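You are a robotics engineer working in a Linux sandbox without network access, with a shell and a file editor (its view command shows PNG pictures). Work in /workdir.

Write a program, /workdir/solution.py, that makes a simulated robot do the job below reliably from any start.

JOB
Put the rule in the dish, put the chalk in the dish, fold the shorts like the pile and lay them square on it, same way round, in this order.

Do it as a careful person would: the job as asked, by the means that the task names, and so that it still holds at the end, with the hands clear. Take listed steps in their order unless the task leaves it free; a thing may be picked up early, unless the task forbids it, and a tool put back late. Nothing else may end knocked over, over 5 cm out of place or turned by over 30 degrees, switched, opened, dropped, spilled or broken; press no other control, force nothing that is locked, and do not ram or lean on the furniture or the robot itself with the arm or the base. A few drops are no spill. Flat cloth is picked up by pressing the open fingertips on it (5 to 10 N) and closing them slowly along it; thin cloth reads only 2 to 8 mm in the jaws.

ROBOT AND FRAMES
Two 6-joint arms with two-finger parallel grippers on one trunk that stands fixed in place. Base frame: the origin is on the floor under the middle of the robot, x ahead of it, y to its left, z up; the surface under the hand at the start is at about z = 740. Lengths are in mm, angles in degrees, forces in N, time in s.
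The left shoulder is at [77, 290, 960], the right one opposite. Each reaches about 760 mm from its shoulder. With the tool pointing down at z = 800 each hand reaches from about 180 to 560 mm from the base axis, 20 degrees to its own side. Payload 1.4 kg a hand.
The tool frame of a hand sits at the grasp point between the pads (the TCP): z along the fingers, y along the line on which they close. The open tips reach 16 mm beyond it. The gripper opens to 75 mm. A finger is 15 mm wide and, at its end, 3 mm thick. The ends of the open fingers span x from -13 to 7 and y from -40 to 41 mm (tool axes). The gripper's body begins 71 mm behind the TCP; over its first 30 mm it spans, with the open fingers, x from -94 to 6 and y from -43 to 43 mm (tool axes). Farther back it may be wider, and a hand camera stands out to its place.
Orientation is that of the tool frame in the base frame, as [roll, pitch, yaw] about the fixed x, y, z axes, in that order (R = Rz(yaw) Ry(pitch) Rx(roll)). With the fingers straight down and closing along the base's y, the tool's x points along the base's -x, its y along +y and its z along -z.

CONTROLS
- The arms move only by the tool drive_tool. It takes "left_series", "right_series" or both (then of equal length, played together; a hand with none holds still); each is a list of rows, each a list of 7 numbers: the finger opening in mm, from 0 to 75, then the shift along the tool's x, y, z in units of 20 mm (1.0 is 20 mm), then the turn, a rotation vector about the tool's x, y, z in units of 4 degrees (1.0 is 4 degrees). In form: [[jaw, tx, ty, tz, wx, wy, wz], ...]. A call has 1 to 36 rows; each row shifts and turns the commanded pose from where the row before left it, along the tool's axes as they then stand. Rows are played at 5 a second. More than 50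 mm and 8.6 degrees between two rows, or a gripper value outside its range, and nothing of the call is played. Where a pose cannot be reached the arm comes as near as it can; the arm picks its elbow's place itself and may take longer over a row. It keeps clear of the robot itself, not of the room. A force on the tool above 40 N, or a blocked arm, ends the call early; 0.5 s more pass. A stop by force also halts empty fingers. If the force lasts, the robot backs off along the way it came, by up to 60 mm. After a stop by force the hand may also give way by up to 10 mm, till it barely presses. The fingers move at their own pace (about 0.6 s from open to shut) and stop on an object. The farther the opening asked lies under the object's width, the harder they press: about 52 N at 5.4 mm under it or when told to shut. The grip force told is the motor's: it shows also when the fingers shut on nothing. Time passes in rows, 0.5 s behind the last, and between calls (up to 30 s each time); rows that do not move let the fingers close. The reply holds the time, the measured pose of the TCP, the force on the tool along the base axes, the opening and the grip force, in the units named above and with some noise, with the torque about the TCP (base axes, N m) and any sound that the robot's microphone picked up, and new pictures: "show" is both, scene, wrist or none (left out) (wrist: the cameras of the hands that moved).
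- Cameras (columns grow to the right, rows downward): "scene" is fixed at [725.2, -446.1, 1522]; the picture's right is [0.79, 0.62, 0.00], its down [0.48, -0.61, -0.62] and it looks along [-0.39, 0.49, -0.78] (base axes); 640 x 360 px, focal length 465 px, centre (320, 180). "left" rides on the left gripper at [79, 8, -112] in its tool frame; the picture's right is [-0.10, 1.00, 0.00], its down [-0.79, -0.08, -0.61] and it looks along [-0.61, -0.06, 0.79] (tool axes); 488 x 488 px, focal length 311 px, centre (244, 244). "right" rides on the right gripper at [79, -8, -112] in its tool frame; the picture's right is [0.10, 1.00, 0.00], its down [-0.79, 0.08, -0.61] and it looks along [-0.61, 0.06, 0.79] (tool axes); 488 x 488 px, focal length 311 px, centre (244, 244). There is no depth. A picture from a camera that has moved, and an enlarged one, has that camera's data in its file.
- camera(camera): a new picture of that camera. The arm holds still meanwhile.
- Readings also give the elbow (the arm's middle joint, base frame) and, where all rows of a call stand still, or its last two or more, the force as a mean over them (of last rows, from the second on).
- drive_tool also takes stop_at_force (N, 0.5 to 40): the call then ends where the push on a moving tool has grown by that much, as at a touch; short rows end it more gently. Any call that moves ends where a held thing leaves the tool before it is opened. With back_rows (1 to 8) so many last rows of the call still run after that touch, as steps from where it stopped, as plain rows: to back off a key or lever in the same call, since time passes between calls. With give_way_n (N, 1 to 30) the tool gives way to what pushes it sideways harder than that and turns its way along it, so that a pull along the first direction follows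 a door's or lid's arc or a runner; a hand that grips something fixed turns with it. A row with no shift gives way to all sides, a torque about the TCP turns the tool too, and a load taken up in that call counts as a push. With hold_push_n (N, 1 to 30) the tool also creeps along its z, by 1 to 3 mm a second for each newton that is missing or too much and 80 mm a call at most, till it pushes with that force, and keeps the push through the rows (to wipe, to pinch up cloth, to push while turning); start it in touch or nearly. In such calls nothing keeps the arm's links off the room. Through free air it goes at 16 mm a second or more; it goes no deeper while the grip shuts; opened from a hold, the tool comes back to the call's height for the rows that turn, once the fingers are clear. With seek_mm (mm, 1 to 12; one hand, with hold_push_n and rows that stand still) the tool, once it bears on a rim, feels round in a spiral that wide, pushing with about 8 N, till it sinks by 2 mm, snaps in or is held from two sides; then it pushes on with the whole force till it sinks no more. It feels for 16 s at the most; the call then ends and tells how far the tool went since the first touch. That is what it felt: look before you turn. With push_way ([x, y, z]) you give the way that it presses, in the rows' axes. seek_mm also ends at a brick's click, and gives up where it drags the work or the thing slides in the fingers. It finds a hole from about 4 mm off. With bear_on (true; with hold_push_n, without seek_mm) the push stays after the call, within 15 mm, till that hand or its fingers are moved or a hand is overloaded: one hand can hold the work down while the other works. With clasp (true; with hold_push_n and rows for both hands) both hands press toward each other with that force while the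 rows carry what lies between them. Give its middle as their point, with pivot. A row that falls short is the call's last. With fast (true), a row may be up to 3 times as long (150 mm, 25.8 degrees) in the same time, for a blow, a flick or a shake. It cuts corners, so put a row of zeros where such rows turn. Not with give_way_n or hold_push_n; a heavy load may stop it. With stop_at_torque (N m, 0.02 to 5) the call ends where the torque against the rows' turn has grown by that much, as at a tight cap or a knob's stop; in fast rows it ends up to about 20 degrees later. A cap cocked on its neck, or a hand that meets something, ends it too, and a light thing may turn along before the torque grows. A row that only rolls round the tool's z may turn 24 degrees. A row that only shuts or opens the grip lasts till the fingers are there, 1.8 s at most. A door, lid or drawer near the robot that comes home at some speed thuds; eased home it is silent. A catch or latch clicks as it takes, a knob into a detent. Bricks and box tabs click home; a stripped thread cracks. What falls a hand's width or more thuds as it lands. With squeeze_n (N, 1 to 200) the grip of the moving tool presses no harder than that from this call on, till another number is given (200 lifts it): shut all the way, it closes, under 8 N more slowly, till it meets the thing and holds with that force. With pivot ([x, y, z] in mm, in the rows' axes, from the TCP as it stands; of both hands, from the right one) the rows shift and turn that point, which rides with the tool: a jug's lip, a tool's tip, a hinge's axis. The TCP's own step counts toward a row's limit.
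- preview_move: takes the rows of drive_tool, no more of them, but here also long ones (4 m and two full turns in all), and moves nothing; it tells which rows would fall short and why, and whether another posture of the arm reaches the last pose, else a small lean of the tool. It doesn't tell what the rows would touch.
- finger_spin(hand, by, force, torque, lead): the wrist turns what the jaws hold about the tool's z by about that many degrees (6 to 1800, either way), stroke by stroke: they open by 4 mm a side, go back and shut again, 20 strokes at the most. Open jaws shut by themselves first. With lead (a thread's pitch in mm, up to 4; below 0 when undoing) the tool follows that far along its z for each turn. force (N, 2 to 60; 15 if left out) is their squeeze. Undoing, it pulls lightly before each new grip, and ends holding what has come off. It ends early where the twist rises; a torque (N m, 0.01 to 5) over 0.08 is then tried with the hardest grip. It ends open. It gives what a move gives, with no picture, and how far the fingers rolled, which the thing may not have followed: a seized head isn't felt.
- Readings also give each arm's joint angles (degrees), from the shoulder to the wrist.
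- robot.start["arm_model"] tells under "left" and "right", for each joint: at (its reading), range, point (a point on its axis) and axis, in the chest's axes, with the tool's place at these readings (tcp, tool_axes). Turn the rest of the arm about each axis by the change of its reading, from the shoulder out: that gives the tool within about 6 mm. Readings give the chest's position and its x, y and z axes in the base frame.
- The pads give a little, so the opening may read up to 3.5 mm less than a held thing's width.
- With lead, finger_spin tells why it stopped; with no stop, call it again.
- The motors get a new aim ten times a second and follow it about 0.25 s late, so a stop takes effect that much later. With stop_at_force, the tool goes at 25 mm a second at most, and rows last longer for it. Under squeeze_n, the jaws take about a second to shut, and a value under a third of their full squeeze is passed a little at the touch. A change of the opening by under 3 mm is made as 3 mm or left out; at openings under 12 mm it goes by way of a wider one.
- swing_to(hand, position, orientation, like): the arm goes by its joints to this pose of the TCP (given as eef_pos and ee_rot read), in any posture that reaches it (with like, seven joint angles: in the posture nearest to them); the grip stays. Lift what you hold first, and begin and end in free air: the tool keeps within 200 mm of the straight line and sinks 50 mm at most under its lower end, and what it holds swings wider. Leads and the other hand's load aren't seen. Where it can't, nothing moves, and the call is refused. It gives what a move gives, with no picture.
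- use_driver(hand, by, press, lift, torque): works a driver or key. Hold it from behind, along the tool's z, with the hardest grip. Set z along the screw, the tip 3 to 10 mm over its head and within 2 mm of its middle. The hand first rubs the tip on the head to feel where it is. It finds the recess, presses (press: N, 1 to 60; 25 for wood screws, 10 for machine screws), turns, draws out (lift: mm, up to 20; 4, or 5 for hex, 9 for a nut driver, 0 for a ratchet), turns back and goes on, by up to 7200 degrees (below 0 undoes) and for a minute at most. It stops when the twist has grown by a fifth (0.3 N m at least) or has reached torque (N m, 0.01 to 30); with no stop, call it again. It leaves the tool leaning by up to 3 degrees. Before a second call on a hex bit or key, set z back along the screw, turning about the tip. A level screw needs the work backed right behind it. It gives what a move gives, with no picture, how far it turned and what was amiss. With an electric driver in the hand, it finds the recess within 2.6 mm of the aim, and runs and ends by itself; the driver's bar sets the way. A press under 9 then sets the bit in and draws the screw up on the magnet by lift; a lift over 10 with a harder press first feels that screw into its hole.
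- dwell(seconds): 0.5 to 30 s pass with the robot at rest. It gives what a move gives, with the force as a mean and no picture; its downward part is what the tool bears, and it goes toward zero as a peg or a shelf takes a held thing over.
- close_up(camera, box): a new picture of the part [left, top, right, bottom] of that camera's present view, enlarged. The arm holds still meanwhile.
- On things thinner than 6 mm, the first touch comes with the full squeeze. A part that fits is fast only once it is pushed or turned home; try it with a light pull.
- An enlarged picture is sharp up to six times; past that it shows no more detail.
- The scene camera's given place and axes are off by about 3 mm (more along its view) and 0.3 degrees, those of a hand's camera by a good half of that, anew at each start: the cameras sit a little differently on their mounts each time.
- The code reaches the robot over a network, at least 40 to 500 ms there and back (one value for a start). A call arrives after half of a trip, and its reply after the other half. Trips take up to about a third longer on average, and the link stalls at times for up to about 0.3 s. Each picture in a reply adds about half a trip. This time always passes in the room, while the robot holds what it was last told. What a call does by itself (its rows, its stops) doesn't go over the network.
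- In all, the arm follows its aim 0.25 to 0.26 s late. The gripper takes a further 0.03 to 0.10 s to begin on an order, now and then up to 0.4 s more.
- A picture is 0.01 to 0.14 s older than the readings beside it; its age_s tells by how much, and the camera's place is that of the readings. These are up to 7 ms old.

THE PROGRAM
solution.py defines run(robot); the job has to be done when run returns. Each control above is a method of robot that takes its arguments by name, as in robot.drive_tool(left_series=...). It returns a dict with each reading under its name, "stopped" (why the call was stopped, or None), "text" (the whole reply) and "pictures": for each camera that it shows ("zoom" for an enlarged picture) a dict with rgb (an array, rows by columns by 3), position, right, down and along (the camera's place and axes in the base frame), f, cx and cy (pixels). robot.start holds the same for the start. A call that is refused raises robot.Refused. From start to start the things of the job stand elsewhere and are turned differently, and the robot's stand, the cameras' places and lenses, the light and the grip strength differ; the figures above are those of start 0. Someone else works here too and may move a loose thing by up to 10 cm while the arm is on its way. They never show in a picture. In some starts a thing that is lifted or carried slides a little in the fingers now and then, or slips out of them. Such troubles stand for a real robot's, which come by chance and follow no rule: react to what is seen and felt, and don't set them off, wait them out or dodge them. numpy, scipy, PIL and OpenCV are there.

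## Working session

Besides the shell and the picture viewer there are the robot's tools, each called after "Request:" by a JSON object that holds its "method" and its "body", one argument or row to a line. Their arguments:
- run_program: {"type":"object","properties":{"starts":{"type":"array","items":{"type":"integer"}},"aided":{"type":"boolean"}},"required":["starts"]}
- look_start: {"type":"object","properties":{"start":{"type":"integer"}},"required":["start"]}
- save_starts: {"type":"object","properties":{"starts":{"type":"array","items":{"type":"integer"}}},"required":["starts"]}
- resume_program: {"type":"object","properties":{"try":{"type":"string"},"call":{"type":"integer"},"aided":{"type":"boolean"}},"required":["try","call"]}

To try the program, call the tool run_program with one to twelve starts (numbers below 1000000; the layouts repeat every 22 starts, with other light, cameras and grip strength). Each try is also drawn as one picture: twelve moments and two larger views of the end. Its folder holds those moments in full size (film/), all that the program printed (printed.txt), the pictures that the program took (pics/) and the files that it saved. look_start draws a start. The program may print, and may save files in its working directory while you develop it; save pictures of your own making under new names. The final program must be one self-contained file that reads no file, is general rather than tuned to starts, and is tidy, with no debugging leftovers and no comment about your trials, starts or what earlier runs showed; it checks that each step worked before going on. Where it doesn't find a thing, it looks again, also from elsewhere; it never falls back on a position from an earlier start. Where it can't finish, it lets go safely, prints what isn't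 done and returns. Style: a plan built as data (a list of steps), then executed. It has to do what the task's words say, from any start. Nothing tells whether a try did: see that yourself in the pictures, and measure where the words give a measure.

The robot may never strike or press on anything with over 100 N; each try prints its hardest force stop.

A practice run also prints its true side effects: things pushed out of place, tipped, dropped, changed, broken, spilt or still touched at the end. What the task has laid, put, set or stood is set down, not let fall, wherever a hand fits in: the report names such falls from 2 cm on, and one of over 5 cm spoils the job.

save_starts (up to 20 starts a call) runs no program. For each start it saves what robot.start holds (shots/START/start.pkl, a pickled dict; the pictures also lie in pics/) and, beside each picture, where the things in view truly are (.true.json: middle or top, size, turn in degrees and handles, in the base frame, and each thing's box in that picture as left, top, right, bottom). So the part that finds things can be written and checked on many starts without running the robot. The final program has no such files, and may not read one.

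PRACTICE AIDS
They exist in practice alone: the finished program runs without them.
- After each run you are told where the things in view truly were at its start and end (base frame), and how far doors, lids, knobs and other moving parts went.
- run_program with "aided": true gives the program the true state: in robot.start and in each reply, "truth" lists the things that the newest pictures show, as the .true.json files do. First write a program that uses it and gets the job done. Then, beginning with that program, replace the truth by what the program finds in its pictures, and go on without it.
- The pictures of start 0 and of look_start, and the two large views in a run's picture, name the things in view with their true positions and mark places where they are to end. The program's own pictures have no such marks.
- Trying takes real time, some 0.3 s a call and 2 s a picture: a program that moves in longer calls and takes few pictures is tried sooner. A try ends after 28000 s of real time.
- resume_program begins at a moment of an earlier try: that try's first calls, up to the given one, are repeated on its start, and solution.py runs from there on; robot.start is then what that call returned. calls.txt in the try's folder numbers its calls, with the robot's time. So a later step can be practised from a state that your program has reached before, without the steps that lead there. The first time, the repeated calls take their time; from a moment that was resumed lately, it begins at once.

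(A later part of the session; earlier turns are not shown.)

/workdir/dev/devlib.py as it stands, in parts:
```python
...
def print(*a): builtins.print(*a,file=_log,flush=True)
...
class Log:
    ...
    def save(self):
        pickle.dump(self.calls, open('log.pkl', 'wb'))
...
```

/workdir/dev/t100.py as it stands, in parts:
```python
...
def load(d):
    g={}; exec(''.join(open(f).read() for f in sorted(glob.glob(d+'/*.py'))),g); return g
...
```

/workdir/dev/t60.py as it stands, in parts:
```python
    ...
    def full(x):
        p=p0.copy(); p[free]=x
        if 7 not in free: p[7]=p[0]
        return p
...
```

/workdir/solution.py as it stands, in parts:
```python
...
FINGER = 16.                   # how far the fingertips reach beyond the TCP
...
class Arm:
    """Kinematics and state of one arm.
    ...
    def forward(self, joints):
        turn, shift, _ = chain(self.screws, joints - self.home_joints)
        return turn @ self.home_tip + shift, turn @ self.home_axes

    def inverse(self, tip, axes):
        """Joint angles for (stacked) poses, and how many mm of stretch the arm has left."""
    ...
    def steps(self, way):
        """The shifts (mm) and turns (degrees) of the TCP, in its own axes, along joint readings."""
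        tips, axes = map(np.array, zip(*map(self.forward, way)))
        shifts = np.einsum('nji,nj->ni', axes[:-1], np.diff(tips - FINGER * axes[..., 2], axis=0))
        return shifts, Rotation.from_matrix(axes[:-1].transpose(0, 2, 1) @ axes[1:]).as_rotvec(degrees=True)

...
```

```bash
cd /workdir && cat src/e_things.py src/h_plan.py
```

```text
# ---------------------------------------------------------------- looking the table over

class Job:
    """The hands, and what is known of the table."""

    def __init__(self, robot):
        self.hands = Hands(robot)
        self.places = {}      # last seen frame of each small thing
        self.in_dish = []     # those that have been put in the dish
        self.snags = []       # where the fingers met something else than they were to take
        self.shorts = None    # their shape
        self.frame = None     # where they lie
        self.grips = {}       # where the hands are to take them
        self.pile = None


def look_at_corners(hands, outline, inset=110):
    sights = []
    for side, sign in zip(SIDES, (1, -1)):
        for ahead in (-1, 1):
            corner = raised(outline[(outline @ [ahead, sign]).argmax()], TABLE)
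            sights += hands.look_at(side, corner, [-inset * ahead, -inset * sign, 330])
        hands.park(side)
    return sights


def survey(job):
    """Looks the table over from many postures, which also tells how far the arms' readings are off."""
    hands = job.hands
    hands.park(*SIDES)
    sights = hands.look('scene', *SIDES)
    for side in SIDES:
        for view in SURVEY[side]:
            hands.travel(**{side: Pose(np.array(view[:3]), tool_axes(*view[3:]), 75)})
            sights += hands.look(side)
        hands.park(side)
    calibrate(sights)
    for inset in (110, 200):
        outline = next(iter(patches(sights)), None)
        if outline is None:
            raise Failed('no cloth is to be seen')
        sights += look_at_corners(hands, outline, inset)
        tree = cKDTree(patches(sights)[0])
        calibrate(sights, lambda points: tree.query(points)[0] < 15, (12, 8, 5, 5))
        job.shorts = Shorts(patches(sights)[0])
        if job.shorts.lie_open:
            job.frame = job.shorts.frame
            for thing in (RULE, CHALK, DISH):
                job.places[thing] = spot(sights, thing)
            return
    raise Failed('the shorts do not lie open and flat with their legs toward the robot')


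# ---------------------------------------------------------------- rule and chalk

Hold = namedtuple('Hold', 'pitch along crowding')


def spot(sights, thing, z=TABLE):
    """Where the nearest of the sights that show a thing whole has it, or None."""
    seen = [(norm(raised(frame.origin, z) - sight.place) / sight.focal, frame)
            for sight in sights for frame in [sight.box(thing, z)] if frame]
    return min(seen, key=lambda pair: pair[0])[1] if seen else None


def find(job, *things):
    """Looks for things with the empty left hand where they were last seen, then with the scene camera too all over."""
    found = {}
    for thing in things:
        last = job.places[thing]
        targets = [(last.origin, [])] if last else []
        targets += [((x, y), ['scene']) for y in (200, -50) for x in (330, 600)]
        views = list(product(targets, ([-80, 0, 330], [60, -130, 330])))
        while thing not in found:
            if not views:
                raise Failed(f'the {thing.name} is not to be seen')
            (target, cameras), offset = views.pop(0)
            sights = job.hands.look_at('left', raised(target, TABLE), offset) + job.hands.look(*cameras)
            found.update({other: frame for other in things for frame in [spot(sights, other)] if frame})
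    job.places.update(found)


def border(job, thing):
    """Points all round a thing, where it was last seen."""
    corners = np.array([[1, 1], [1, -1], [-1, -1], [-1, 1]]) * [thing.length / 2, thing.width / 2]
    return job.places[thing].world(np.linspace(corners, np.roll(corners, 1, 0), 40).reshape(-1, 2))


def within_dish(job, thing):
    """A thing's border in the frame of the dish, or None if it does not lie within it."""
    points = job.places[DISH].local(border(job, thing))
    return points if (np.abs(points) < [DISH.length / 2 + 5, DISH.width / 2 + 3]).all() else None


def grasp(arm, frame, z, alongs, pitch=0., obstacles=np.zeros((0, 2))):
    """The least leaning pose whose fingers close across frame, clear of obstacles, and how it holds what is there."""
    choices = []
    for way in (frame, frame.moved(turn=180)):
        for along in alongs:
            tip = raised(way.world([along, 0]), z)
            lean = arm.lean(tip, way.angle, pitch, level=3., floor=z + 20)
            if lean:
                pose = Pose(tip, tool_axes(way.angle, *lean), None)
                twist = np.degrees(arm.solve(tip, pose.axes)[0][5])
                fingers = way.moved(along - lean[0] / 5)
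                crowding = (FINGER_SWEEP - np.abs(fingers.local(obstacles))).min(1).max(initial=0)
                cost = (lean[0] - pitch) ** 2 + 3 * lean[1] ** 2 + 2 * along ** 2 + (twist / 8) ** 2
                choices.append((cost + 300 * crowding ** 2, pose, Hold(lean[0], along, crowding)))
    if not choices:
        raise Failed(f'the left hand cannot reach {frame.origin.round()}')
    return min(choices, key=lambda choice: choice[0])[1:]


def pick_up(job, thing):
    """Closes in on a thing under the hand's eye and lifts it. Tells how it is held, or None."""
    hands, arm = job.hands, job.hands.arms['left']
    alongs = np.linspace(-1, 1, 7) * (thing.length / 2 - 12)
    floor = TABLE + (0 if within_dish(job, thing) is None else DISH_FLOOR)
    obstacles = np.vstack([border(job, other) for other, place in job.places.items() if place and other != thing]
                          + job.snags)
    for _ in range(4):
        aimed = job.places[thing]
        pose, hold = grasp(arm, aimed, floor + GRIP_HEIGHT, alongs, obstacles=obstacles)
        tilt = abs(pose.axes[2, 1])
        hands.travel(left=backed(pose, 60, 60, 75))
        hands.move(dict(left=[backed(pose, 20, 20 + 40 * tilt)]), rest=2)
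        sight = hands.look('left')[0]
        job.places[thing] = sight.box(thing, floor) or aimed
        if norm(job.places[thing].origin - aimed.origin) < 12:
            break
    if not sight.shows(thing, job.places[thing]) or (floor > TABLE and hold.crowding > 5):
        return None
    opening = thing.width + 28 - 12 * tilt
    pose = Pose(pose.tip + raised(job.places[thing].origin - aimed.origin, 0), pose.axes, opening)
    hands.settle(left=backed(pose, 0, 24 + tilt * opening / 2, opening))
    if not hands.move(dict(left=[backed(pose, 0, tilt * opening / 3)]), 10., stop_at_force=25):
        hands.grip('left', 0, 7, squeeze_n=30)
        if thing.width - 5 < arm.width < max(thing.width, thing.height) + 1.5:
            stopped = hands.move(dict(left=[backed(hands.aimed('left'), 0, CARRY_HEIGHT)]), 15.)
            return hold if not stopped and hands.holds('left', 10) else None
    job.snags.append(pose.tip[:2])
    return None


def lower_into_dish(job, thing, side, hold):
    """Carries the held thing low over the table and lowers it lengthwise into one side of the dish."""
    hands, arm = job.hands, job.hands.arms['left']
    start = hands.aimed('left')
    for _ in range(3):
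        dish = job.places[DISH]
        outward_by = np.clip(PLATE[0] + DISH.length / 2 - dish.origin[0], 0, (DISH.length - thing.length) / 2 - 10)
        place = dish.moved(outward_by, side * DISH.width / 5.2)
        pose, placing = grasp(arm, place, TABLE + DISH_FLOOR + GRIP_HEIGHT, [hold.along], hold.pitch)
        dip = abs(np.sin(np.radians(hold.pitch - placing.pitch))) * (thing.length / 2 + abs(hold.along))
        stopped = hands.move(dict(left=[backed(pose, 0, CARRY_HEIGHT + dip)]), 22., by_joints=True, rest=2)
        if stopped or not hands.holds('left', 10):
            return
        if hands.look('left')[0].agrees(DISH, dish):
            job.places[thing] = place
            hands.settle(12., left=backed(pose, 0, 14 + dip))
            if dip > 4:
                # Held lightly, a slanting thing swivels flat in the fingers as its low end meets the dish.
                hands.move(dict(left=[backed(pose, 0, 3)]), 6., squeeze_n=6)
            return
        if hands.move(dict(left=[start]), 22., by_joints=True):
            return
        watched = hands.look_at('right', raised(dish.origin, TABLE), [40, -280, 330]) + hands.look('scene', 'left')
        job.places[DISH] = spot(watched, DISH) or dish
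        hands.park('right')


def put_in_dish(job, thing, leave_room):
    """Puts a thing in the dish, clear of what is there. With leave_room, it has to end in one half of it.

    What slips out of the fingers is sought and set down anew, even from within the dish if they fit in there.
    """
    hands, dropped = job.hands, False
    for _ in range(9):
        find(job, DISH, thing, *job.in_dish)
        points = within_dish(job, thing)
        if points is not None and not dropped and not (leave_room and points[:, 1].min() < 0 < points[:, 1].max()):
            job.in_dish.append(thing)
            return
        taken = sum(job.places[DISH].local(job.places[other].origin)[1] for other in job.in_dish)
        hold = pick_up(job, thing)
        if hold:
            lower_into_dish(job, thing, -1 if taken >= 0 else 1, hold)
        dropped = hold and not hands.holds('left', 10)
        if hands.holds('left', 10):
            hands.touch('left', 4)
        hands.grip('left', max(hands.jaws['left'], thing.width + 12))
        hands.withdraw('left')
    raise Failed(f'the {thing.name} does not get into the dish')


def check_dish(job):
    """Makes sure that what was put in the dish still lies there."""
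    find(job, DISH, *job.in_dish)
    job.hands.park('left')
    for thing in job.in_dish:
        if within_dish(job, thing) is None:
            raise Failed(f'the {thing.name} is no longer in the dish')


# ---------------------------------------------------------------- the plan

Step = namedtuple('Step', 'words action arguments', defaults=[()])

PLAN = [
    Step('look the table over', survey),
    Step('put the rule in the dish', put_in_dish, (RULE, True)),
    Step('put the chalk in the dish', put_in_dish, (CHALK, False)),
    Step('make room at the side of the shorts', make_room),
    Step('fold the shorts lengthwise', fold_lengthwise),
    Step('check that fold', locate_halved),
    Step('measure the pile', measure_pile),
    Step('make way for the tow', make_way),
    Step('fold the shorts across', fold_across),
    Step('check that fold', locate_folded),
    Step('lay the shorts on the pile', lay_on_pile),
    Step('check the pile', check_pile),
    Step('check the dish', check_dish),
]


def let_go(hands):
    """Sets down whatever is held, and takes the hands away."""
    for side in SIDES:
        try:
            if hands.holds(side):
                hands.touch(side, 4)
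                hands.grip(side, min(hands.arms[side].width + 25, 75))
            if hands.pose(side).tip[2] < TABLE + 120:
                hands.withdraw(side)
        except (Failed, hands.robot.Refused) as trouble:
            print(f'The {side} hand is not clear: {trouble}')


def run(robot):
    job = Job(robot)
    for index, step in enumerate(PLAN):
        try:
            step.action(job, *step.arguments)
        except (Failed, robot.Refused) as trouble:
            print(f'Stopped, because {trouble}. Not done: ' + '; '.join(step.words for step in PLAN[index:]) + '.')
            let_go(job.hands)
            return
    print('The job is done.')
```

```bash
cd /workdir && cat src/d_hands.py && cat runs/079_start533/calls.txt | sed -n 70,95p | cut -c1-400; cat dev/t101.py
```

```text
# ---------------------------------------------------------------- moving

class Hands:
    """Moves both arms in true poses and takes pictures."""

    def __init__(self, robot):
        self.robot, self.scene = robot, FixedCamera()
        self.arms = {side: Arm(robot.start, side) for side in SIDES}
        self.jaws = {side: 75. for side in SIDES}

    def pose(self, side):
        return self.arms[side].true(self.arms[side].joints)

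    def aimed(self, side):
        """The pose that a hand was last told to take."""
        return self.arms[side].true(self.arms[side].command)

    def holds(self, side, least=1.):
        return self.jaws[side] == 0 and self.arms[side].width > least

    def look(self, *cameras):
        balls = np.vstack([arm.balls() for arm in self.arms.values()])
        return [Sight(self.robot.camera(camera=name)['pictures'][name], self.arms.get(name, self.scene), balls)
                for name in cameras]

    def look_at(self, side, target, offset):
        """Takes a picture of target from about that far off, if the hand can get there."""
        pose = self.arms[side].aim(target, target + offset, self.arms[SIDES[side == 'left']])
        if pose is None:
            return []
        self.travel(**{side: pose})
        return self.look(side)

    def play(self, rows, **options):
        """Plays rows of any number. Tells why they stopped early, if so."""
        for first in range(0, len(next(iter(rows.values()))), 36):
            reply = self.robot.drive_tool(**{side + '_series': series[first:first + 36]
                                             for side, series in rows.items()}, **options)
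            for arm in self.arms.values():
                arm.read(reply)
            if reply['stopped']:
                break
        for arm in map(self.arms.get, rows):
            if reply['stopped'] or 'out of reach' in reply['text'] and np.abs(arm.joints - arm.command).max() > .07:
                arm.command = arm.joints
            elif 'hold_push_n' in options:
                arm.rebase(UP * (arm.forward(arm.joints)[0] - arm.forward(arm.command)[0]))
        return reply['stopped']

    def move(self, keys, step=30., by_joints=False, rest=0, **options):
        """Drives the hands through their lists of key poses, in step, then lets them rest for some rows."""
        keys = {side: [self.aimed(side), *poses] for side, poses in keys.items()}
        counts = np.max([[self.arms[side].count(first, last, step, by_joints) for first, last in zip(poses, poses[1:])]
                         for side, poses in keys.items()], axis=0)
        rows = {}
        for side, poses in keys.items():
            arm, way, jaws = self.arms[side], [self.arms[side].command], []
            for first, last, count in zip(poses, poses[1:], counts):
                self.jaws[side] = self.jaws[side] if last.jaw is None else float(last.jaw)
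                way += list(arm.between(first, last, count, by_joints)[1:])
                jaws += [self.jaws[side]] * count
            shifts, turns = arm.steps(way + way[-1:] * rest)
            rows[side] = np.c_[jaws + jaws[-1:] * rest, shifts / 20, turns / 4].tolist()
            arm.command = way[-1]
        return self.play(rows, **options)

    def travel(self, **goals):
        """Swings the hands through free air. Pressing may have left their commands lower than was thought."""
        for side in goals:
            sunk = self.aimed(side).tip[2] - self.pose(side).tip[2]
            if sunk > 9:
                self.arms[side].rebase(-sunk * UP)
        if self.move({side: [goal] for side, goal in goals.items()}, 38., by_joints=True):
            raise Failed('a hand was stopped on its way')

    def settle(self, step=30., **goals):
        """Goes straight to poses in free air, and makes up for what the soft joints stay behind."""
        for _ in range(3):
            stopped = self.move({side: [goal] for side, goal in goals.items()}, step, rest=3)
            misses = {side: self.pose(side).tip - goal.tip for side, goal in goals.items()}
            if stopped or max(map(norm, misses.values())) < 4.5:
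                return stopped
            for side, miss in misses.items():
                self.arms[side].rebase(.6 * miss)

    def grip(self, side, jaw, rows=4, **options):
        self.jaws[side] = float(jaw)
        return self.play({side: [[self.jaws[side]] + [0.] * 6] * rows}, **options)

    def pressing(self, side, force):
        """The options of a call in which the hand presses down with this force."""
        return dict(hold_push_n=force, push_way=(-self.pose(side).axes[2]).tolist())

    def touch(self, side, force):
        """Lets the hand sink until it bears on something. The lighter the push, the slower it sinks."""
        for _ in range(9):
            height = self.pose(side).tip[2]
            self.grip(side, self.jaws[side], 3 if force > 5 else 9, **self.pressing(side, force))
            if height - self.pose(side).tip[2] < 4:
                return
        raise Failed(f'the {side} hand finds nothing under it')

    def withdraw(self, *sides):
        """Draws open hands back along their fingers, and up."""
        for _ in range(2):
            if not self.move({side: [backed(self.aimed(side), 40, 15), backed(self.aimed(side), 60, 70)]
                              for side in sides}):
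                return
        raise Failed('a hand does not come clear')

    def park(self, *sides):
        self.travel(**{side: Pose(np.array(PARKED[side][:3]), tool_axes(*PARKED[side][3:]), 75) for side in sides})


70 149.8 s camera
71 152.6 s drive_tool
72 153.0 s camera
73 158.5 s drive_tool
74 160.4 s drive_tool
75 160.8 s camera
76 162.8 s drive_tool
77 164.6 s drive_tool
78 165.7 s drive_tool
79 167.6 s drive_tool
80 171.1 s drive_tool
81 173.1 s drive_tool
82 178.5 s drive_tool
83 178.9 s camera
84 184.1 s drive_tool
85 190.7 s drive_tool
86 191.1 s camera
87 191.8 s camera
88 192.5 s camera
89 199.3 s drive_tool
90 204.7 s drive_tool
91 205.1 s camera
92 210.3 s drive_tool
93 216.9 s drive_tool
94 217.3 s camera
95 217.9 s camera
exec(open('/workdir/dev/off.py').read())
import json
arm=Arm(START,'left')
L={0:((311,161,-105),(520,260,97),(643,185,-4)),1:((302,200,-68),(445,168,-75),(596,211,155)),2:((293,205,-95),(495,193,-60),(626,181,99)),3:((281,158,-112),(464,37,145),(546,201,-170)),
4:((315,178,-119),(508,259,-159),(603,122,-26)),5:((287,146,-92),(437,162,-77),(559,124,128)),6:((286,237,-90),(520,220,-138),(699,60,-175)),7:((242,111,-93),(421,63,-83),(566,84,22)),
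8:((354,227,-69),(501,187,-96),(657,239,46)),9:((298,225,-97),(462,168,-143),(536,282,98)),10:((304,177,-68),(484,188,-86),(659,54,-69)),11:((268,128,-81),(431,55,-59),(546,156,177)),
12:((257,96,-90),(494,162,-37),(501,14,19)),13:((379,224,-97),(511,176,-79),(648,224,158)),14:((254,108,-85),(547,47,-101),(479,39,-127)),15:((301,183,-90),(545,255,124),(520,63,-24)),
16:((339,175,-100),(488,181,59),(604,141,16)),17:((276,115,-97),(414,109,-93),(483,79,-121)),18:((345,335,-91),(530,338,17),(656,228,-162)),19:((245,120,-95),(486,111,-120),(622,16,125)),
20:((318,181,-79),(494,129,-135),(597,140,-81)),21:((313,167,-86),(522,95,63),(537,212,-61))}
def paths(k,thing,p,side):
    d=L[k][0]; dish=Frame(d[:2],wrap(d[2]+90,180)); fr=Frame(p[:2],wrap(p[2],180))
    pose,hold=grasp(arm,fr,TABLE+GRIP_HEIGHT,np.linspace(-1,1,7)*(thing.length/2-12))
    corners=fr.world(np.mgrid[-1:1:9j,-1:1:2j].reshape(2,-1).T*[thing.length/2,thing.width/2]); own=(raised(corners,TABLE)-pose.tip)@pose.axes
    place=dish.moved(np.clip(PLATE[0]+DISH.length/2-dish.origin[0],0,(DISH.length-thing.length)/2-10),side*DISH.width/5.2)
    end,placing=grasp(arm,place,TABLE+DISH_FLOOR+GRIP_HEIGHT,[hold.along],hold.pitch)
    dip=abs(np.sin(np.radians(hold.pitch-placing.pitch)))*(thing.length/2+abs(hold.along))
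    return dish,own,backed(pose,0,CARRY_HEIGHT),backed(end,0,CARRY_HEIGHT+dip),hold,placing
if __name__=='__main__':
  for k in L:
    out=[]
    for thing,p,side in ((RULE,L[k][1],-1),(CHALK,L[k][2],1)):
        dish,own,a,b,hold,placing=paths(k,thing,p,side); low=[];tz=[]
        for q in arm.between(a,b,40,True):
            t=arm.true(q); P=t.tip+own@t.axes.T; over=(np.abs(dish.local(P))<[88,63]).all(1); tz.append(t.tip[2]); low.append(P[over,2].min() if over.any() else 999)
        out.append('%s pitch %3d>%3d tip z %.0f..%.0f clearance %3.0f'%(thing.name,hold.pitch,placing.pitch,min(tz),max(tz),min(low)-768))
    print(k,' | '.join(out))
```

```bash
cd /workdir && ls runs | tail -20; ls runs/079_start533 runs/079_start533/pics | head -120; cat runs/079_start533/printed.txt; cat runs/081*/printed.txt | cut -c1-600
```

```text
077_start525
077_start526
077_start527
077_start528
077_start529
077_start530
079_start455
079_start530
079_start531
079_start532
079_start533
079_start534
079_start535
079_start536
079_start537
079_start538
079_start539
079_start540
080_start533
081_start533
runs/079_start533:
calls.txt
film
film.png
pics
printed.txt
solution.py

runs/079_start533/pics:
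000_left.json
000_left.png
000_right.json
000_right.png
000_scene.json
000_scene.png
002_scene.json
002_scene.png
003_left.json
003_left.png
004_right.json
004_right.png
006_left.json
006_left.png
009_left.json
009_left.png
012_left.json
012_left.png
014_left.json
014_left.png
017_left.json
017_left.png
019_left.json
019_left.png
022_left.json
022_left.png
024_left.json
024_left.png
028_right.json
028_right.png
031_right.json
031_right.png
033_right.json
033_right.png
036_right.json
036_right.png
039_right.json
039_right.png
041_right.json
041_right.png
044_right.json
044_right.png
046_right.json
046_right.png
050_left.json
050_left.png
053_left.json
053_left.png
057_right.json
057_right.png
059_right.json
059_right.png
063_left.json
063_left.png
066_left.json
066_left.png
070_left.json
070_left.png
078_left.json
078_left.png
086_left.json
086_left.png
089_left.json
089_left.png
091_left.json
091_left.png
095_left.json
095_left.png
105_left.json
105_left.png
109_right.json
109_right.png
110_scene.json
110_scene.png
111_left.json
111_left.png
115_left.json
115_left.png
119_right.json
119_right.png
120_scene.json
120_scene.png
121_left.json
121_left.png
125_left.json
125_left.png
129_right.json
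129_right.png
130_scene.json
130_scene.png
131_left.json
131_left.png
140_left.json
140_left.png
142_left.json
142_left.png
145_left.json
145_left.png
146_scene.json
146_scene.png
148_left.json
148_left.png
149_scene.json
149_scene.png
151_left.json
151_left.png
152_scene.json
152_scene.png
154_left.json
154_left.png
155_scene.json
Stopped, because the dish is not to be seen. Not done: put the chalk in the dish; make room at the side of the shorts; fold the shorts lengthwise; check that fold; measure the pile; make way for the tow; fold the shorts across; check that fold; lay the shorts on the pile; check the pile; check the dish.
clock: 173.1
left_eef_pos: [565.4, 123.3, 807.6]
left_ee_rot: [176.3, 10.2, 122.0]
left_ft_force: [3.7, -2.2, -1.9]
left_moment: [-0.05, -0.04, -0.03]
left_gripper_width: 21.3
left_grasp_force: 30.6
left_joint angles: [21.1, 75.3, 0.0, 22.9, 71.4, 86.9, -36.3]
left_elbow: [317.2, 200.9, 1027.0]
right_eef_pos: [266.5, -591.4, 996.9]
right_ee_rot: [180.0, 10.4, 128.9]
right_ft_force: [0.7, -0.2, -0.1]
right_moment: [-0.06, -0.01, 0.01]
right_gripper_width: 74.9
right_grasp_force: 0.1
right_joint angles: [-54.5, 19.2, 0.0, 77.2, 73.2, 89.4, -3.4]
right_elbow: [122.0, -387.1, 1209.0]
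left joints allow a turn about the tool's z of: [80.0, 0.0]
chest position: [0.1, 0.1, 960.0]
chest axes: [[1.0, 0.0, 0.0], [0.0, 1.0, 0.0], [0.0, 0.0, 1.0]]
[565.4, 123.3, 807.6] [176.3, 10.2, 122.0]
None [('rule', [283.0, 125.0, 755.0], -3.0, 0), ('crew dish', None, -92.0, None), ('chalk', [554.0, 125.0, 788.0], 128.0, 2), ('dish', [286.0, 146.0, 754.0], -92.0, 0)]
None [('rule', [283.0, 125.0, 755.0], -3.0, 0), ('crew dish', None, -92.0, None), ('chalk', [554.0, 125.0, 788.0], 128.0, 2), ('dish', [286.0, 146.0, 754.0], -92.0, 0)]
None [('rule', [283.0, 125.0, 755.0], -3.0, 0), ('crew dish', None, -92.0, None), ('chalk', [554.0, 125.0, 787.0], 128.0, 2), ('dish', [286.0, 146.0, 754.0], -92.0, 0)]
```

```bash
cd /workdir && cat > dev/e45.py <<'EOF'
import pickle
def run(robot):
    def tru(r):
        T=r['truth']; T=T if isinstance(T,list) else list(T.values())
        return [(t.get('name'),t.get('centre') or t.get('middle'),t.get('yaw'),t.get('tilt')) for t in T if 'shorts' not in str(t.get('name')) and 'crew' not in str(t.get('name'))]
    st=dict(robot.start)
    if 'arm_model' not in st:
        st['arm_model']=pickle.load(open('/workdir/shots/0/start.pkl','rb'))['arm_model']
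    arm=Arm(st,'left')
    q0=arm.joints
    ax=Rotation.from_euler('xyz',[176,-1.2,172.3],degrees=True).as_matrix()
    q1=arm.inverse(np.array([284.4,181.0,817.4])+FINGER*ax[:,2],ax)[0]
    way=np.array([q0*(1-p)+q1*p for p in np.linspace(0,1,17)])
    s,t=arm.steps(way)
    rows=np.c_[np.zeros(16),s/20,t/4].tolist()
    for i in range(0,16,2):
        r=robot.drive_tool(left_series=rows[i:i+2],show='scene')
        print(i,r['clock'],r['left_eef_pos'],r['left_ee_rot'],r['left_ft_force'],r['stopped'],tru(r))
EOF
cat src/*.py dev/e45.py > solution.py; grep -n "def run" solution.py; head -c 600 dev/off.py
```

```text
1309:def run(robot):
1320:def run(robot):
import pickle,glob,sys,time,os
exec(''.join(open(f).read() for f in sorted(glob.glob('/workdir/src/*.py'))))
np.set_printoptions(precision=1,suppress=True,linewidth=200)
OUT=gaussian_filter1d(np.load('/workdir/dev/outline.npy').astype(float),1.5,axis=0,mode='wrap')
_t=np.roll(OUT,-3,0)-np.roll(OUT,3,0); _t/=norm(_t)[:,None]; ON=np.c_[_t[:,1],-_t[:,0]]; ON*=np.sign((ON*(OUT-OUT.mean(0))).sum())
def spheres(arm,q):
    tip,R=arm.forward(q); P=[]
    m=START['arm_model'][arm.side]; pts=np.array(m['point'])[[0,1,3,4,5,6]]+[0,0,960]
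    for i in (1,2,3):
        T,t,_=chain(arm.screws[:i+1],(q-arm.
```

Request:
{"method": "resume_program", "body": {
  "try": "runs/079_start533",
  "call": 81,
  "aided": true
}}

```text
start 533: the program ran to its end; ended at 185 s after 8 calls; force stops 0; side effects: crew chalk is still touched; picture: runs/082_start533/film.png
truly, at the start (base frame, mm): rule middle [437.0, 162.0, 751.0], turned -77.0 degrees; crew dish top [287.0, 146.0, 744.0], turned -92.0 degrees; chalk middle [559.0, 124.0, 751.0], turned 128.0 degrees; work shorts middle [468.0, -310.0, 743.0], its own corners (two of the hem, then the upper outer ends) [[259.0, 27.0, 746.0], [203.0, -605.0, 746.0], [691.0, -529.0, 747.0], [725.0, -137.0, 751.0]], the middle of its top edge [709.0, -331.0, 742.0], 100% lying open; dish middle [287.0, 146.0, 754.0], turned -92.0 degrees
truly, at the end (base frame, mm): rule middle [283.0, 125.0, 755.0], turned -3.0 degrees; crew dish top [286.0, 146.0, 744.0], turned -92.0 degrees; chalk middle [282.0, 176.0, 806.0], turned 178.0 degrees; work shorts middle [468.0, -310.0, 743.0], its own corners (two of the hem, then the upper outer ends) [[259.0, 27.0, 746.0], [203.0, -605.0, 746.0], [691.0, -529.0, 747.0], [725.0, -137.0, 751.0]], the middle of its top edge [709.0, -331.0, 742.0], 100% lying open; dish middle [286.0, 146.0, 754.0], turned -92.0 degrees; folded shorts middle [495.0, -812.0, 764.0], turned -82.0 degrees; folded shorts middle [477.0, -812.0, 748.0], turned -84.0 degrees
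0 173.9 [547.2, 122.3, 814.2] [177.9, 8.8, 127.3] [8.5, -2.5, -2.4] None [('rule', [283.0, 125.0, 755.0], -3.0, 0), ('chalk', [518.0, 130.0, 780.0], 133.0, 5), ('dish', [286.0, 146.0, 754.0], -92.0, 0)]
2 175.4 [520.9, 123.5, 823.3] [178.9, 7.0, 133.8] [-3.6, 1.7, -1.7] None [('rule', [283.0, 125.0, 755.0], -3.0, 0), ('chalk', [485.0, 134.0, 778.0], 139.0, 11), ('dish', [286.0, 146.0, 754.0], -92.0, 0)]
4 177.0 [483.9, 129.5, 824.1] [-179.9, 3.6, 140.3] [2.0, -0.5, -2.0] None [('rule', [283.0, 125.0, 755.0], -3.0, 0), ('chalk', [476.0, 128.0, 801.0], 145.0, 10), ('dish', [286.0, 146.0, 754.0], -92.0, 0)]
6 178.6 [451.7, 134.7, 829.5] [179.7, 2.2, 146.4] [6.7, -2.1, -1.4] None [('rule', [283.0, 125.0, 755.0], -3.0, 0), ('chalk', [452.0, 129.0, 812.0], 151.0, 10), ('dish', [286.0, 146.0, 754.0], -92.0, 0)]
8 180.2 [413.3, 143.7, 831.8] [179.5, 0.6, 152.8] [5.5, -2.0, -0.8] None [('rule', [283.0, 125.0, 755.0], -3.0, 0), ('chalk', [413.0, 138.0, 814.0], 158.0, 11), ('dish', [286.0, 146.0, 754.0], -92.0, 0)]
10 181.7 [370.7, 155.0, 832.4] [178.5, -1.0, 159.0] [4.3, -1.2, -1.1] None [('rule', [283.0, 125.0, 755.0], -3.0, 0), ('chalk', [370.0, 148.0, 815.0], 164.0, 13), ('dish', [286.0, 146.0, 754.0], -92.0, 0)]
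12 183.3 [326.0, 168.6, 830.4] [177.4, -2.3, 165.4] [4.9, -0.8, -1.8] None [('rule', [283.0, 125.0, 755.0], -3.0, 0), ('chalk', [326.0, 161.0, 811.0], 171.0, 13), ('dish', [286.0, 146.0, 754.0], -92.0, 0)]
14 184.9 [280.8, 185.0, 826.3] [175.6, -3.2, 171.4] [2.8, -0.6, -0.9] None [('rule', [283.0, 125.0, 755.0], -3.0, 0), ('chalk', [280.0, 177.0, 807.0], 177.0, 14), ('dish', [286.0, 146.0, 754.0], -92.0, 0)]
```

```bash
cd /workdir && ls runs/082_start533/pics | head -40; cat > dev/e46.py <<'EOF'
import pickle
def run(robot):
    def tru(r):
        T=r['truth']; T=T if isinstance(T,list) else list(T.values())
        return [(t.get('name'),t.get('centre') or t.get('middle'),t.get('yaw'),t.get('tilt')) for t in T if 'shorts' not in str(t.get('name')) and 'crew' not in str(t.get('name'))]
    st=dict(robot.start)
    if 'arm_model' not in st:
        st['arm_model']=pickle.load(open('/workdir/shots/0/start.pkl','rb'))['arm_model']
    arm=Arm(st,'left')
    q0=arm.joints
    tip,ax0=arm.forward(q0)
    qa=arm.inverse(tip+[-15,0,60],ax0)[0]
    ax=Rotation.from_euler('xyz',[176,-1.2,172.3],degrees=True).as_matrix()
    q1=arm.inverse(np.array([284.4,181.0,817.4+60])+FINGER*ax[:,2],ax)[0]
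    for a,b,n in ((q0,qa,4),(qa,q1,15)):
        way=np.array([a*(1-p)+b*p for p in np.linspace(0,1,n+1)])
        s,t=arm.steps(list(way)+[way[-1]]*2)
        rows=np.c_[np.zeros(n+2),s/20,t/4].tolist()
        r=robot.drive_tool(left_series=rows,show='scene')
        print(r['clock'],r['left_eef_pos'],r['left_ee_rot'],r['left_ft_force'],r['stopped'],tru(r))
EOF
cat src/*.py dev/e46.py > solution.py
```

```text
106_scene.json
106_scene.png
107_scene.json
107_scene.png
108_scene.json
108_scene.png
109_scene.json
109_scene.png
110_scene.json
110_scene.png
111_scene.json
111_scene.png
112_scene.json
112_scene.png
113_scene.json
113_scene.png
```

Request:
{"method": "resume_program", "body": {
  "try": "runs/079_start533",
  "call": 81,
  "aided": true
}}

```text
start 533: the program ran to its end; ended at 180 s after 2 calls; force stops 0; side effects: crew chalk is still touched; picture: runs/083_start533/film.png
truly, at the start (base frame, mm): rule middle [437.0, 162.0, 751.0], turned -77.0 degrees; crew dish top [287.0, 146.0, 744.0], turned -92.0 degrees; chalk middle [559.0, 124.0, 751.0], turned 128.0 degrees; work shorts middle [468.0, -310.0, 743.0], its own corners (two of the hem, then the upper outer ends) [[259.0, 27.0, 746.0], [203.0, -605.0, 746.0], [691.0, -529.0, 747.0], [725.0, -137.0, 751.0]], the middle of its top edge [709.0, -331.0, 742.0], 100% lying open; dish middle [287.0, 146.0, 754.0], turned -92.0 degrees
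truly, at the end (base frame, mm): rule middle [283.0, 125.0, 755.0], turned -3.0 degrees; crew dish top [286.0, 146.0, 744.0], turned -92.0 degrees; chalk middle [240.0, 195.0, 844.0], turned 179.0 degrees; work shorts middle [468.0, -310.0, 743.0], its own corners (two of the hem, then the upper outer ends) [[259.0, 27.0, 746.0], [203.0, -605.0, 746.0], [691.0, -529.0, 747.0], [725.0, -137.0, 751.0]], the middle of its top edge [709.0, -331.0, 742.0], 100% lying open; dish middle [286.0, 146.0, 754.0], turned -92.0 degrees; folded shorts middle [495.0, -812.0, 764.0], turned -82.0 degrees; folded shorts middle [477.0, -812.0, 748.0], turned -84.0 degrees
174.7 [552.4, 123.6, 870.0] [176.1, 10.6, 121.6] [0.9, 0.5, -0.5] None [('rule', [283.0, 125.0, 755.0], -3.0, 0), ('chalk', [542.0, 124.0, 852.0], 127.0, 1), ('dish', [286.0, 146.0, 754.0], -92.0, 0)]
179.2 [279.9, 184.5, 883.1] [175.6, -3.2, 171.9] [1.2, 0.7, -2.3] None [('rule', [283.0, 125.0, 755.0], -3.0, 0), ('chalk', [226.0, 203.0, 838.0], 179.0, 23), ('dish', [286.0, 146.0, 754.0], -92.0, 0)]
```

```bash
cd /workdir && ls runs/083_start533/pics runs/083_start533/film; python3 - <<'EOF'
from PIL import Image
import glob,json
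fs=sorted(glob.glob('runs/082_start533/pics/*_scene.png'))+sorted(glob.glob('runs/083_start533/pics/*_scene.png'))
W=Image.new('RGB',(4*450,3*400))
for i,f in enumerate(fs):
    im=Image.open(f); 
    W.paste(im.crop((280,0,550,240)).resize((450,400),Image.LANCZOS),((i%4)*450,(i//4)*400))
W.save('view/s.png')
print(fs)
EOF
```

```text
runs/083_start533/film:
00_171s.png
01_171s.png
02_175s.png
03_175s.png
04_175s.png
05_175s.png
06_179s.png
07_179s.png
08_179s.png
09_179s.png
10_180s.png
11_180s.png

runs/083_start533/pics:
106_scene.json
106_scene.png
107_scene.json
107_scene.png
['runs/082_start533/pics/106_scene.png', 'runs/082_start533/pics/107_scene.png', 'runs/082_start533/pics/108_scene.png', 'runs/082_start533/pics/109_scene.png', 'runs/082_start533/pics/110_scene.png', 'runs/082_start533/pics/111_scene.png', 'runs/082_start533/pics/112_scene.png', 'runs/082_start533/pics/113_scene.png', 'runs/083_start533/pics/106_scene.png', 'runs/083_start533/pics/107_scene.png']
```

View /workdir/view/s.png

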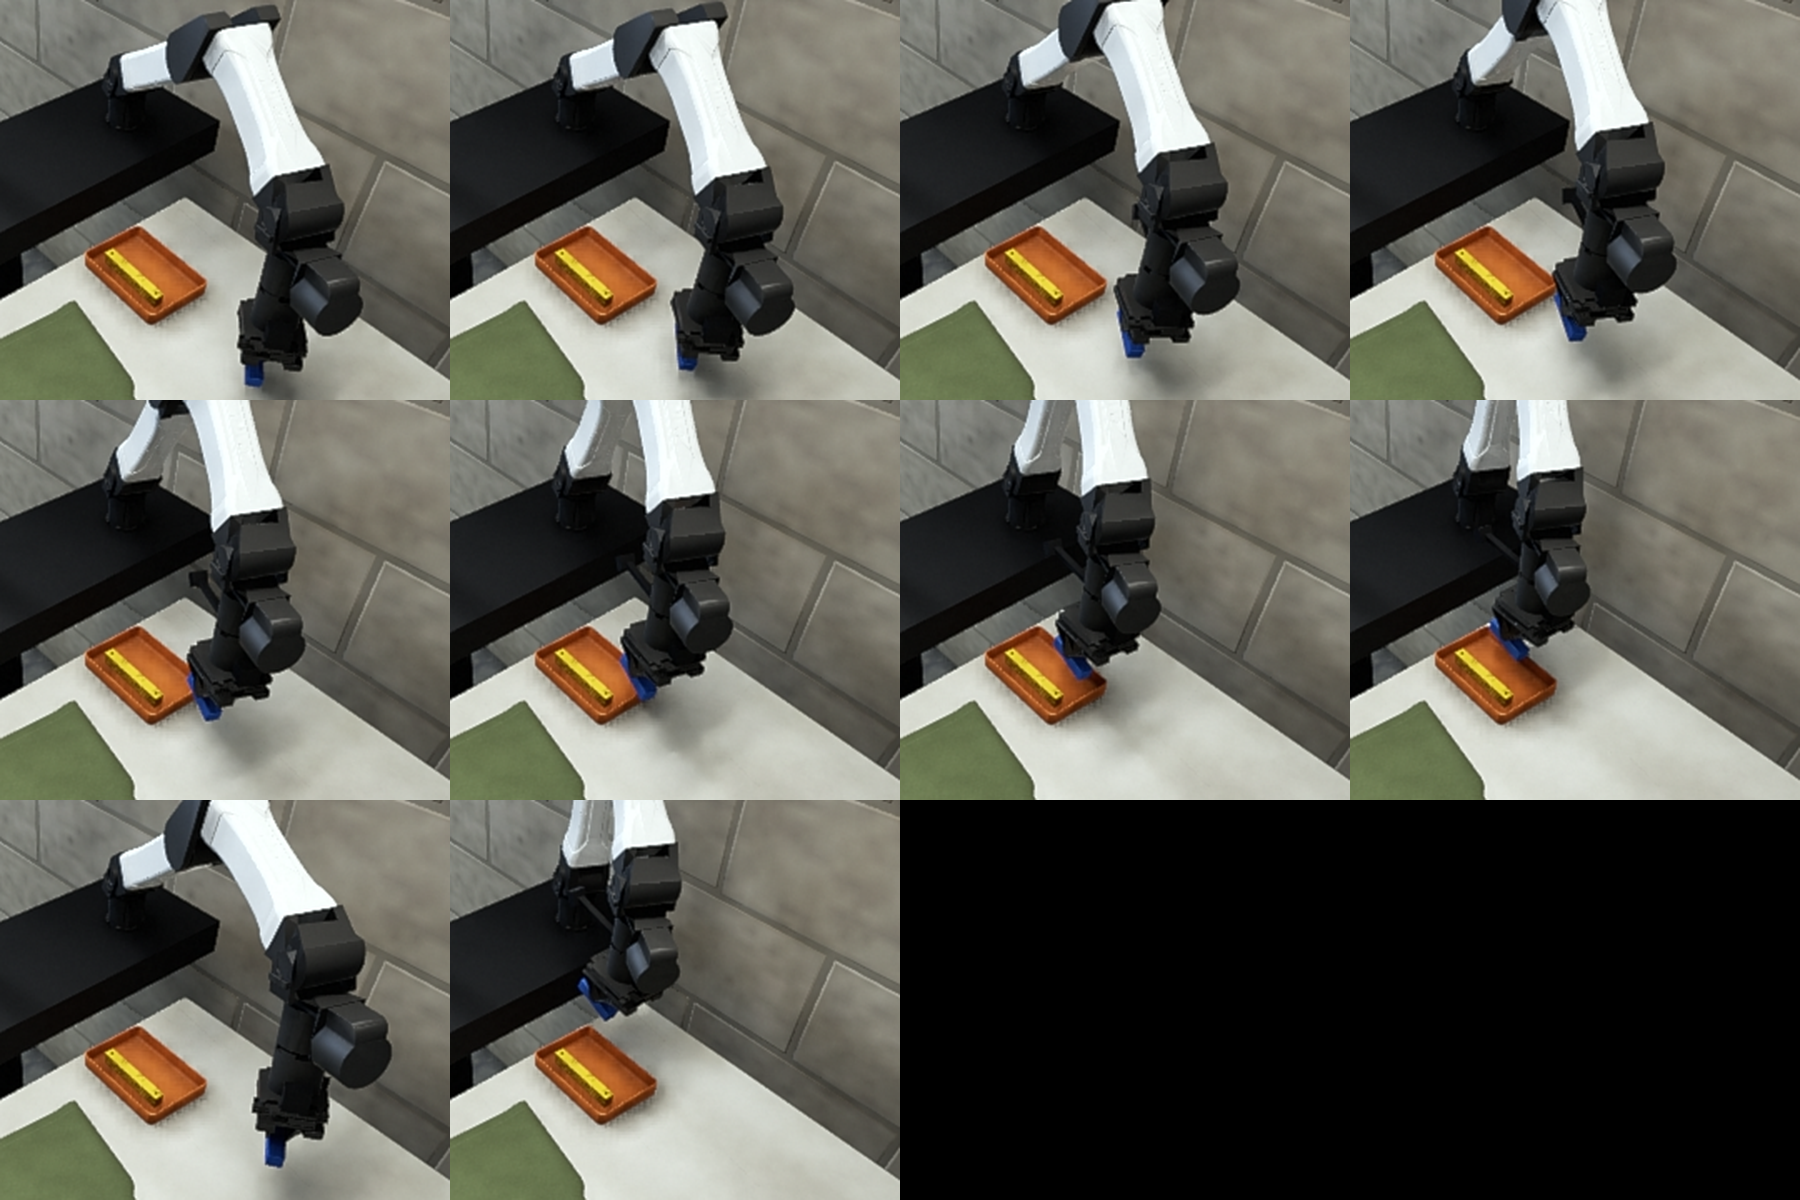

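```bash
cd /workdir && cat > dev/e47.py <<'EOF'
import pickle
def run(robot):
    def tru(r):
        T=r['truth']; T=T if isinstance(T,list) else list(T.values())
        return [(t.get('centre') or t.get('middle'),t.get('yaw'),t.get('tilt')) for t in T if t.get('name') in ('chalk',)]
    st=dict(robot.start)
    if 'arm_model' not in st:
        st['arm_model']=pickle.load(open('/workdir/shots/0/start.pkl','rb'))['arm_model']
    arm=Arm(st,'left')
    q0=arm.joints
    tip,ax0=arm.forward(q0)
    qa=arm.inverse(tip+[-15,0,60],ax0)[0]
    ax=Rotation.from_euler('xyz',[176,-1.2,172.3],degrees=True).as_matrix()
    q1=arm.inverse(np.array([284.4,181.0,817.4+60])+FINGER*ax[:,2],ax)[0]
    def say(r): print(r['clock'],r['left_eef_pos'],r['left_ee_rot'],r['left_ft_force'],r['left_joint angles'],r['left_gripper_width'],r['stopped'],tru(r))
    for a,b,n in ((q0,qa,4),(qa,q1,15)):
        way=np.array([a*(1-p)+b*p for p in np.linspace(0,1,n+1)])
        s,t=arm.steps(list(way)+[way[-1]]*2)
        rows=np.c_[np.zeros(n+2),s/20,t/4].tolist()
        r=robot.drive_tool(left_series=rows,show='scene'); say(r)
    print(r['text'])
    for i in range(12):
        r=robot.camera(camera='scene'); print('   cam',tru(r))
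        if i%4==3:
            say(robot.drive_tool(left_series=[[0]*7],show='both'))
EOF
cat src/*.py dev/e47.py > solution.py
```

```text
(no output)
```

Request:
{"method": "resume_program", "body": {
  "try": "runs/079_start533",
  "call": 81,
  "aided": true
}}

```text
start 533: the program ran to its end; ended at 192 s after 17 calls; force stops 0; side effects: crew chalk is still touched; picture: runs/084_start533/film.png
truly, at the start (base frame, mm): rule middle [437.0, 162.0, 751.0], turned -77.0 degrees; crew dish top [287.0, 146.0, 744.0], turned -92.0 degrees; chalk middle [559.0, 124.0, 751.0], turned 128.0 degrees; work shorts middle [468.0, -310.0, 743.0], its own corners (two of the hem, then the upper outer ends) [[259.0, 27.0, 746.0], [203.0, -605.0, 746.0], [691.0, -529.0, 747.0], [725.0, -137.0, 751.0]], the middle of its top edge [709.0, -331.0, 742.0], 100% lying open; dish middle [287.0, 146.0, 754.0], turned -92.0 degrees
truly, at the end (base frame, mm): rule middle [283.0, 125.0, 755.0], turned -3.0 degrees; crew dish top [286.0, 146.0, 744.0], turned -92.0 degrees; chalk middle [282.0, 174.0, 867.0], turned 177.0 degrees; work shorts middle [468.0, -310.0, 743.0], its own corners (two of the hem, then the upper outer ends) [[259.0, 27.0, 746.0], [203.0, -605.0, 746.0], [691.0, -529.0, 747.0], [725.0, -137.0, 751.0]], the middle of its top edge [709.0, -331.0, 742.0], 100% lying open; dish middle [286.0, 146.0, 754.0], turned -92.0 degrees; folded shorts middle [495.0, -812.0, 764.0], turned -82.0 degrees; folded shorts middle [477.0, -812.0, 748.0], turned -84.0 degrees
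174.7 [549.4, 124.9, 863.3] [176.7, 9.8, 121.8] [3.5, -0.6, -3.7] [21.5, 69.3, 0.0, 22.2, 78.8, 86.8, -36.1] 21.6 None [([539.0, 125.0, 845.0], 127.0, 0)]
179.2 [279.6, 183.9, 883.5] [175.6, -3.0, 171.8] [0.9, 0.8, -2.1] [26.8, 12.1, 0.0, 114.3, 57.8, 93.2, 18.6] 21.6 None [([232.0, 199.0, 841.0], 179.0, 22)]
clock: 179.2
left_eef_pos: [279.6, 183.9, 883.5]
left_ee_rot: [175.6, -3.0, 171.8]
left_ft_force: [0.9, 0.8, -2.1]
left_mean force: [1.17, 0.08, -1.8]
left_moment: [-0.03, 0.1, -0.02]
left_gripper_width: 21.6
left_grasp_force: 26.1
left_joint angles: [26.8, 12.1, 0.0, 114.3, 57.8, 93.2, 18.6]
left_elbow: [126.9, 265.9, 1218.1]
right_eef_pos: [266.5, -591.3, 997.0]
right_ee_rot: [180.0, 10.4, 128.9]
right_ft_force: [0.6, -1.0, -0.5]
right_mean force: [-0.18, -0.15, -0.1]
right_moment: [-0.02, 0.02, 0.03]
right_gripper_width: 74.9
right_grasp_force: 0.2
right_joint angles: [-54.5, 19.2, 0.0, 77.2, 73.2, 89.4, -3.4]
right_elbow: [122.0, -387.1, 1209.0]
left joints allow a turn about the tool's z of: [140.0, -100.0]
chest position: [0.1, 0.1, 960.0]
chest axes: [[1.0, 0.0, 0.0], [0.0, 1.0, 0.0], [0.0, 0.0, 1.0]]
   cam [([253.0, 188.0, 850.0], 178.0, 19)]
   cam [([274.0, 178.0, 861.0], 178.0, 15)]
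   cam [([282.0, 174.0, 866.0], 177.0, 14)]
   cam [([282.0, 174.0, 866.0], 177.0, 14)]
183.1 [282.5, 182.7, 884.4] [175.8, -2.4, 171.9] [3.4, -1.3, -1.1] [26.7, 12.0, 0.0, 114.1, 57.5, 93.2, 18.6] 21.6 None [([282.0, 174.0, 867.0], 177.0, 14)]
   cam [([282.0, 174.0, 867.0], 177.0, 14)]
   cam [([282.0, 174.0, 867.0], 177.0, 14)]
   cam [([282.0, 174.0, 867.0], 177.0, 14)]
   cam [([282.0, 174.0, 867.0], 177.0, 14)]
187.1 [282.5, 182.7, 884.4] [175.8, -2.4, 171.9] [1.7, -0.9, -1.3] [26.7, 12.0, 0.0, 114.1, 57.5, 93.2, 18.6] 21.6 None [([282.0, 174.0, 867.0], 177.0, 14)]
   cam [([282.0, 174.0, 867.0], 177.0, 14)]
   cam [([282.0, 174.0, 867.0], 177.0, 14)]
   cam [([282.0, 174.0, 867.0], 177.0, 14)]
   cam [([282.0, 174.0, 867.0], 177.0, 14)]
191.1 [282.7, 182.8, 884.6] [175.7, -2.4, 171.9] [1.5, 0.7, -1.5] [26.7, 12.0, 0.0, 114.1, 57.5, 93.3, 18.7] 21.3 None [([282.0, 174.0, 867.0], 177.0, 14)]
```

```bash
cd /workdir && cat > dev/e48.py <<'EOF'
import pickle
def run(robot):
    np.set_printoptions(precision=0,suppress=True,linewidth=200)
    def tru(r):
        T=r['truth']; T=T if isinstance(T,list) else list(T.values())
        c=[(t.get('centre') or t.get('middle')) for t in T if t.get('name') in ('chalk',)]
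        return np.array(c[0]) if c else np.full(3,np.nan)
    st=dict(robot.start)
    if 'arm_model' not in st:
        st['arm_model']=pickle.load(open('/workdir/shots/0/start.pkl','rb'))['arm_model']
    arm=Arm(st,'left')
    q0=arm.joints
    tip,ax0=arm.forward(q0)
    qa=arm.inverse(tip+[-15,0,80],ax0)[0]
    ax=Rotation.from_euler('xyz',[176,-1.2,172.3],degrees=True).as_matrix()
    q1=arm.inverse(np.array([284.4,181.0,817.4+80])+FINGER*ax[:,2],ax)[0]
    Q=lambda p: qa*(1-p)+q1*p
    cur=[q0]
    def go(name,b,n):
        a=cur[0]; cur[0]=b
        way=np.array([a*(1-p)+b*p for p in np.linspace(0,1,n+1)])
        s,t=arm.steps(list(way))
        rows=np.c_[np.zeros(n),s/20,t/4].tolist()
        r=robot.drive_tool(left_series=rows,show='scene')
        d=tru(r)-r['left_eef_pos']
        r2=robot.dwell(seconds=3); d2=tru(robot.camera(camera='scene'))-r2['left_eef_pos']
        print(name,n,r['clock'],r['left_joint angles'],'dev',d-d2,'rest',d2)
    go('up',qa,4)
    go('0>1',Q(1),15); go('1>0',Q(0),15)
    go('0>.3',Q(.3),5); go('.3>1',Q(1),10); go('1>.3',Q(.3),10); go('.3>1',Q(1),10); go('1>0',Q(0),15)
    go('0>1',Q(1),34); go('1>0',Q(0),15); go('0>1',Q(1),15); go('1>0',Q(0),15)
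    go('0>.1',Q(.1),2); go('.1>.2',Q(.2),2); go('.2>1',Q(1),12)
EOF
cat src/*.py dev/e48.py > solution.py
```

```text
(no output)
```

Request:
{"method": "resume_program", "body": {
  "try": "runs/079_start533",
  "call": 81,
  "aided": true
}}

```text
start 533: the program ran to its end; ended at 294 s after 45 calls; force stops 0; side effects: crew chalk is still touched; picture: runs/085_start533/film.png
truly, at the start (base frame, mm): rule middle [437.0, 162.0, 751.0], turned -77.0 degrees; crew dish top [287.0, 146.0, 744.0], turned -92.0 degrees; chalk middle [559.0, 124.0, 751.0], turned 128.0 degrees; work shorts middle [468.0, -310.0, 743.0], its own corners (two of the hem, then the upper outer ends) [[259.0, 27.0, 746.0], [203.0, -605.0, 746.0], [691.0, -529.0, 747.0], [725.0, -137.0, 751.0]], the middle of its top edge [709.0, -331.0, 742.0], 100% lying open; dish middle [287.0, 146.0, 754.0], turned -92.0 degrees
truly, at the end (base frame, mm): rule middle [283.0, 125.0, 755.0], turned -3.0 degrees; crew dish top [286.0, 146.0, 744.0], turned -92.0 degrees; chalk middle [287.0, 174.0, 850.0], turned 177.0 degrees; work shorts middle [468.0, -310.0, 743.0], its own corners (two of the hem, then the upper outer ends) [[259.0, 27.0, 746.0], [203.0, -605.0, 746.0], [691.0, -529.0, 747.0], [725.0, -137.0, 751.0]], the middle of its top edge [709.0, -331.0, 742.0], 100% lying open; dish middle [286.0, 146.0, 754.0], turned -92.0 degrees; folded shorts middle [495.0, -812.0, 764.0], turned -82.0 degrees; folded shorts middle [477.0, -812.0, 748.0], turned -84.0 degrees
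up 4 174.1 [21.4, 72.2, 0.0, 17.5, 78.8, 86.8, -36.3] dev [ -9.   3. -10.] rest [ -4.  -2. -16.]
0>1 15 182.8 [26.1, 14.1, 0.0, 114.6, 55.6, 93.1, 17.5] dev [-50.  25. -24.] rest [ -1.  -8. -18.]
1>0 15 191.5 [21.3, 72.2, 0.0, 17.6, 80.5, 87.7, -34.8] dev [ 34. -13.  43.] rest [ -6.  -3. -18.]
0>.3 5 198.2 [22.8, 55.5, 0.0, 44.5, 73.3, 88.6, -20.7] dev [-39.  16. -30.] rest [ -1.  -5. -16.]
.3>1 10 205.9 [26.1, 14.5, 0.0, 113.3, 56.6, 93.1, 17.2] dev [ 0.  0. -1.] rest [ -1.  -8. -19.]
1>.3 10 213.6 [22.9, 55.5, 0.0, 43.8, 73.6, 89.6, -18.3] dev [ 1. -0.  2.] rest [ -1.  -7. -18.]
.3>1 10 221.5 [25.9, 14.1, 0.0, 114.2, 55.4, 93.1, 17.6] dev [-1. -0. -0.] rest [ -0.  -8. -19.]
1>0 15 230.2 [21.4, 70.7, 0.0, 21.8, 79.1, 87.7, -34.7] dev [ 36. -14.  39.] rest [-12.  -1. -23.]
0>1 34 242.7 [26.3, 14.2, 0.0, 114.0, 55.6, 93.1, 17.9] dev [-1. -0.  0.] rest [ -1.  -8. -21.]
1>0 15 251.8 [21.4, 70.6, 0.0, 22.1, 78.9, 87.8, -35.0] dev [ 38. -15.  48.] rest [-10.  -2. -26.]
0>1 15 260.4 [26.2, 14.5, 0.0, 113.9, 56.0, 93.0, 17.5] dev [-55.  27. -25.] rest [ -1.  -8. -24.]
1>0 15 269.1 [21.6, 72.2, 0.0, 18.1, 80.2, 87.9, -34.5] dev [ 34. -13.  41.] rest [ -7.  -3. -24.]
0>.1 2 275.2 [21.9, 66.7, 0.0, 25.8, 77.7, 87.9, -31.1] dev [-14.   5. -15.] rest [ -6.  -0. -23.]
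.1>.2 2 281.3 [22.3, 60.4, 0.0, 36.7, 75.1, 88.1, -26.1] dev [-18.   7. -17.] rest [ -2.  -4. -22.]
.2>1 12 289.4 [26.4, 14.3, 0.0, 113.7, 56.3, 93.1, 17.6] dev [-1.  0. -0.] rest [ -1.  -8. -24.]
```

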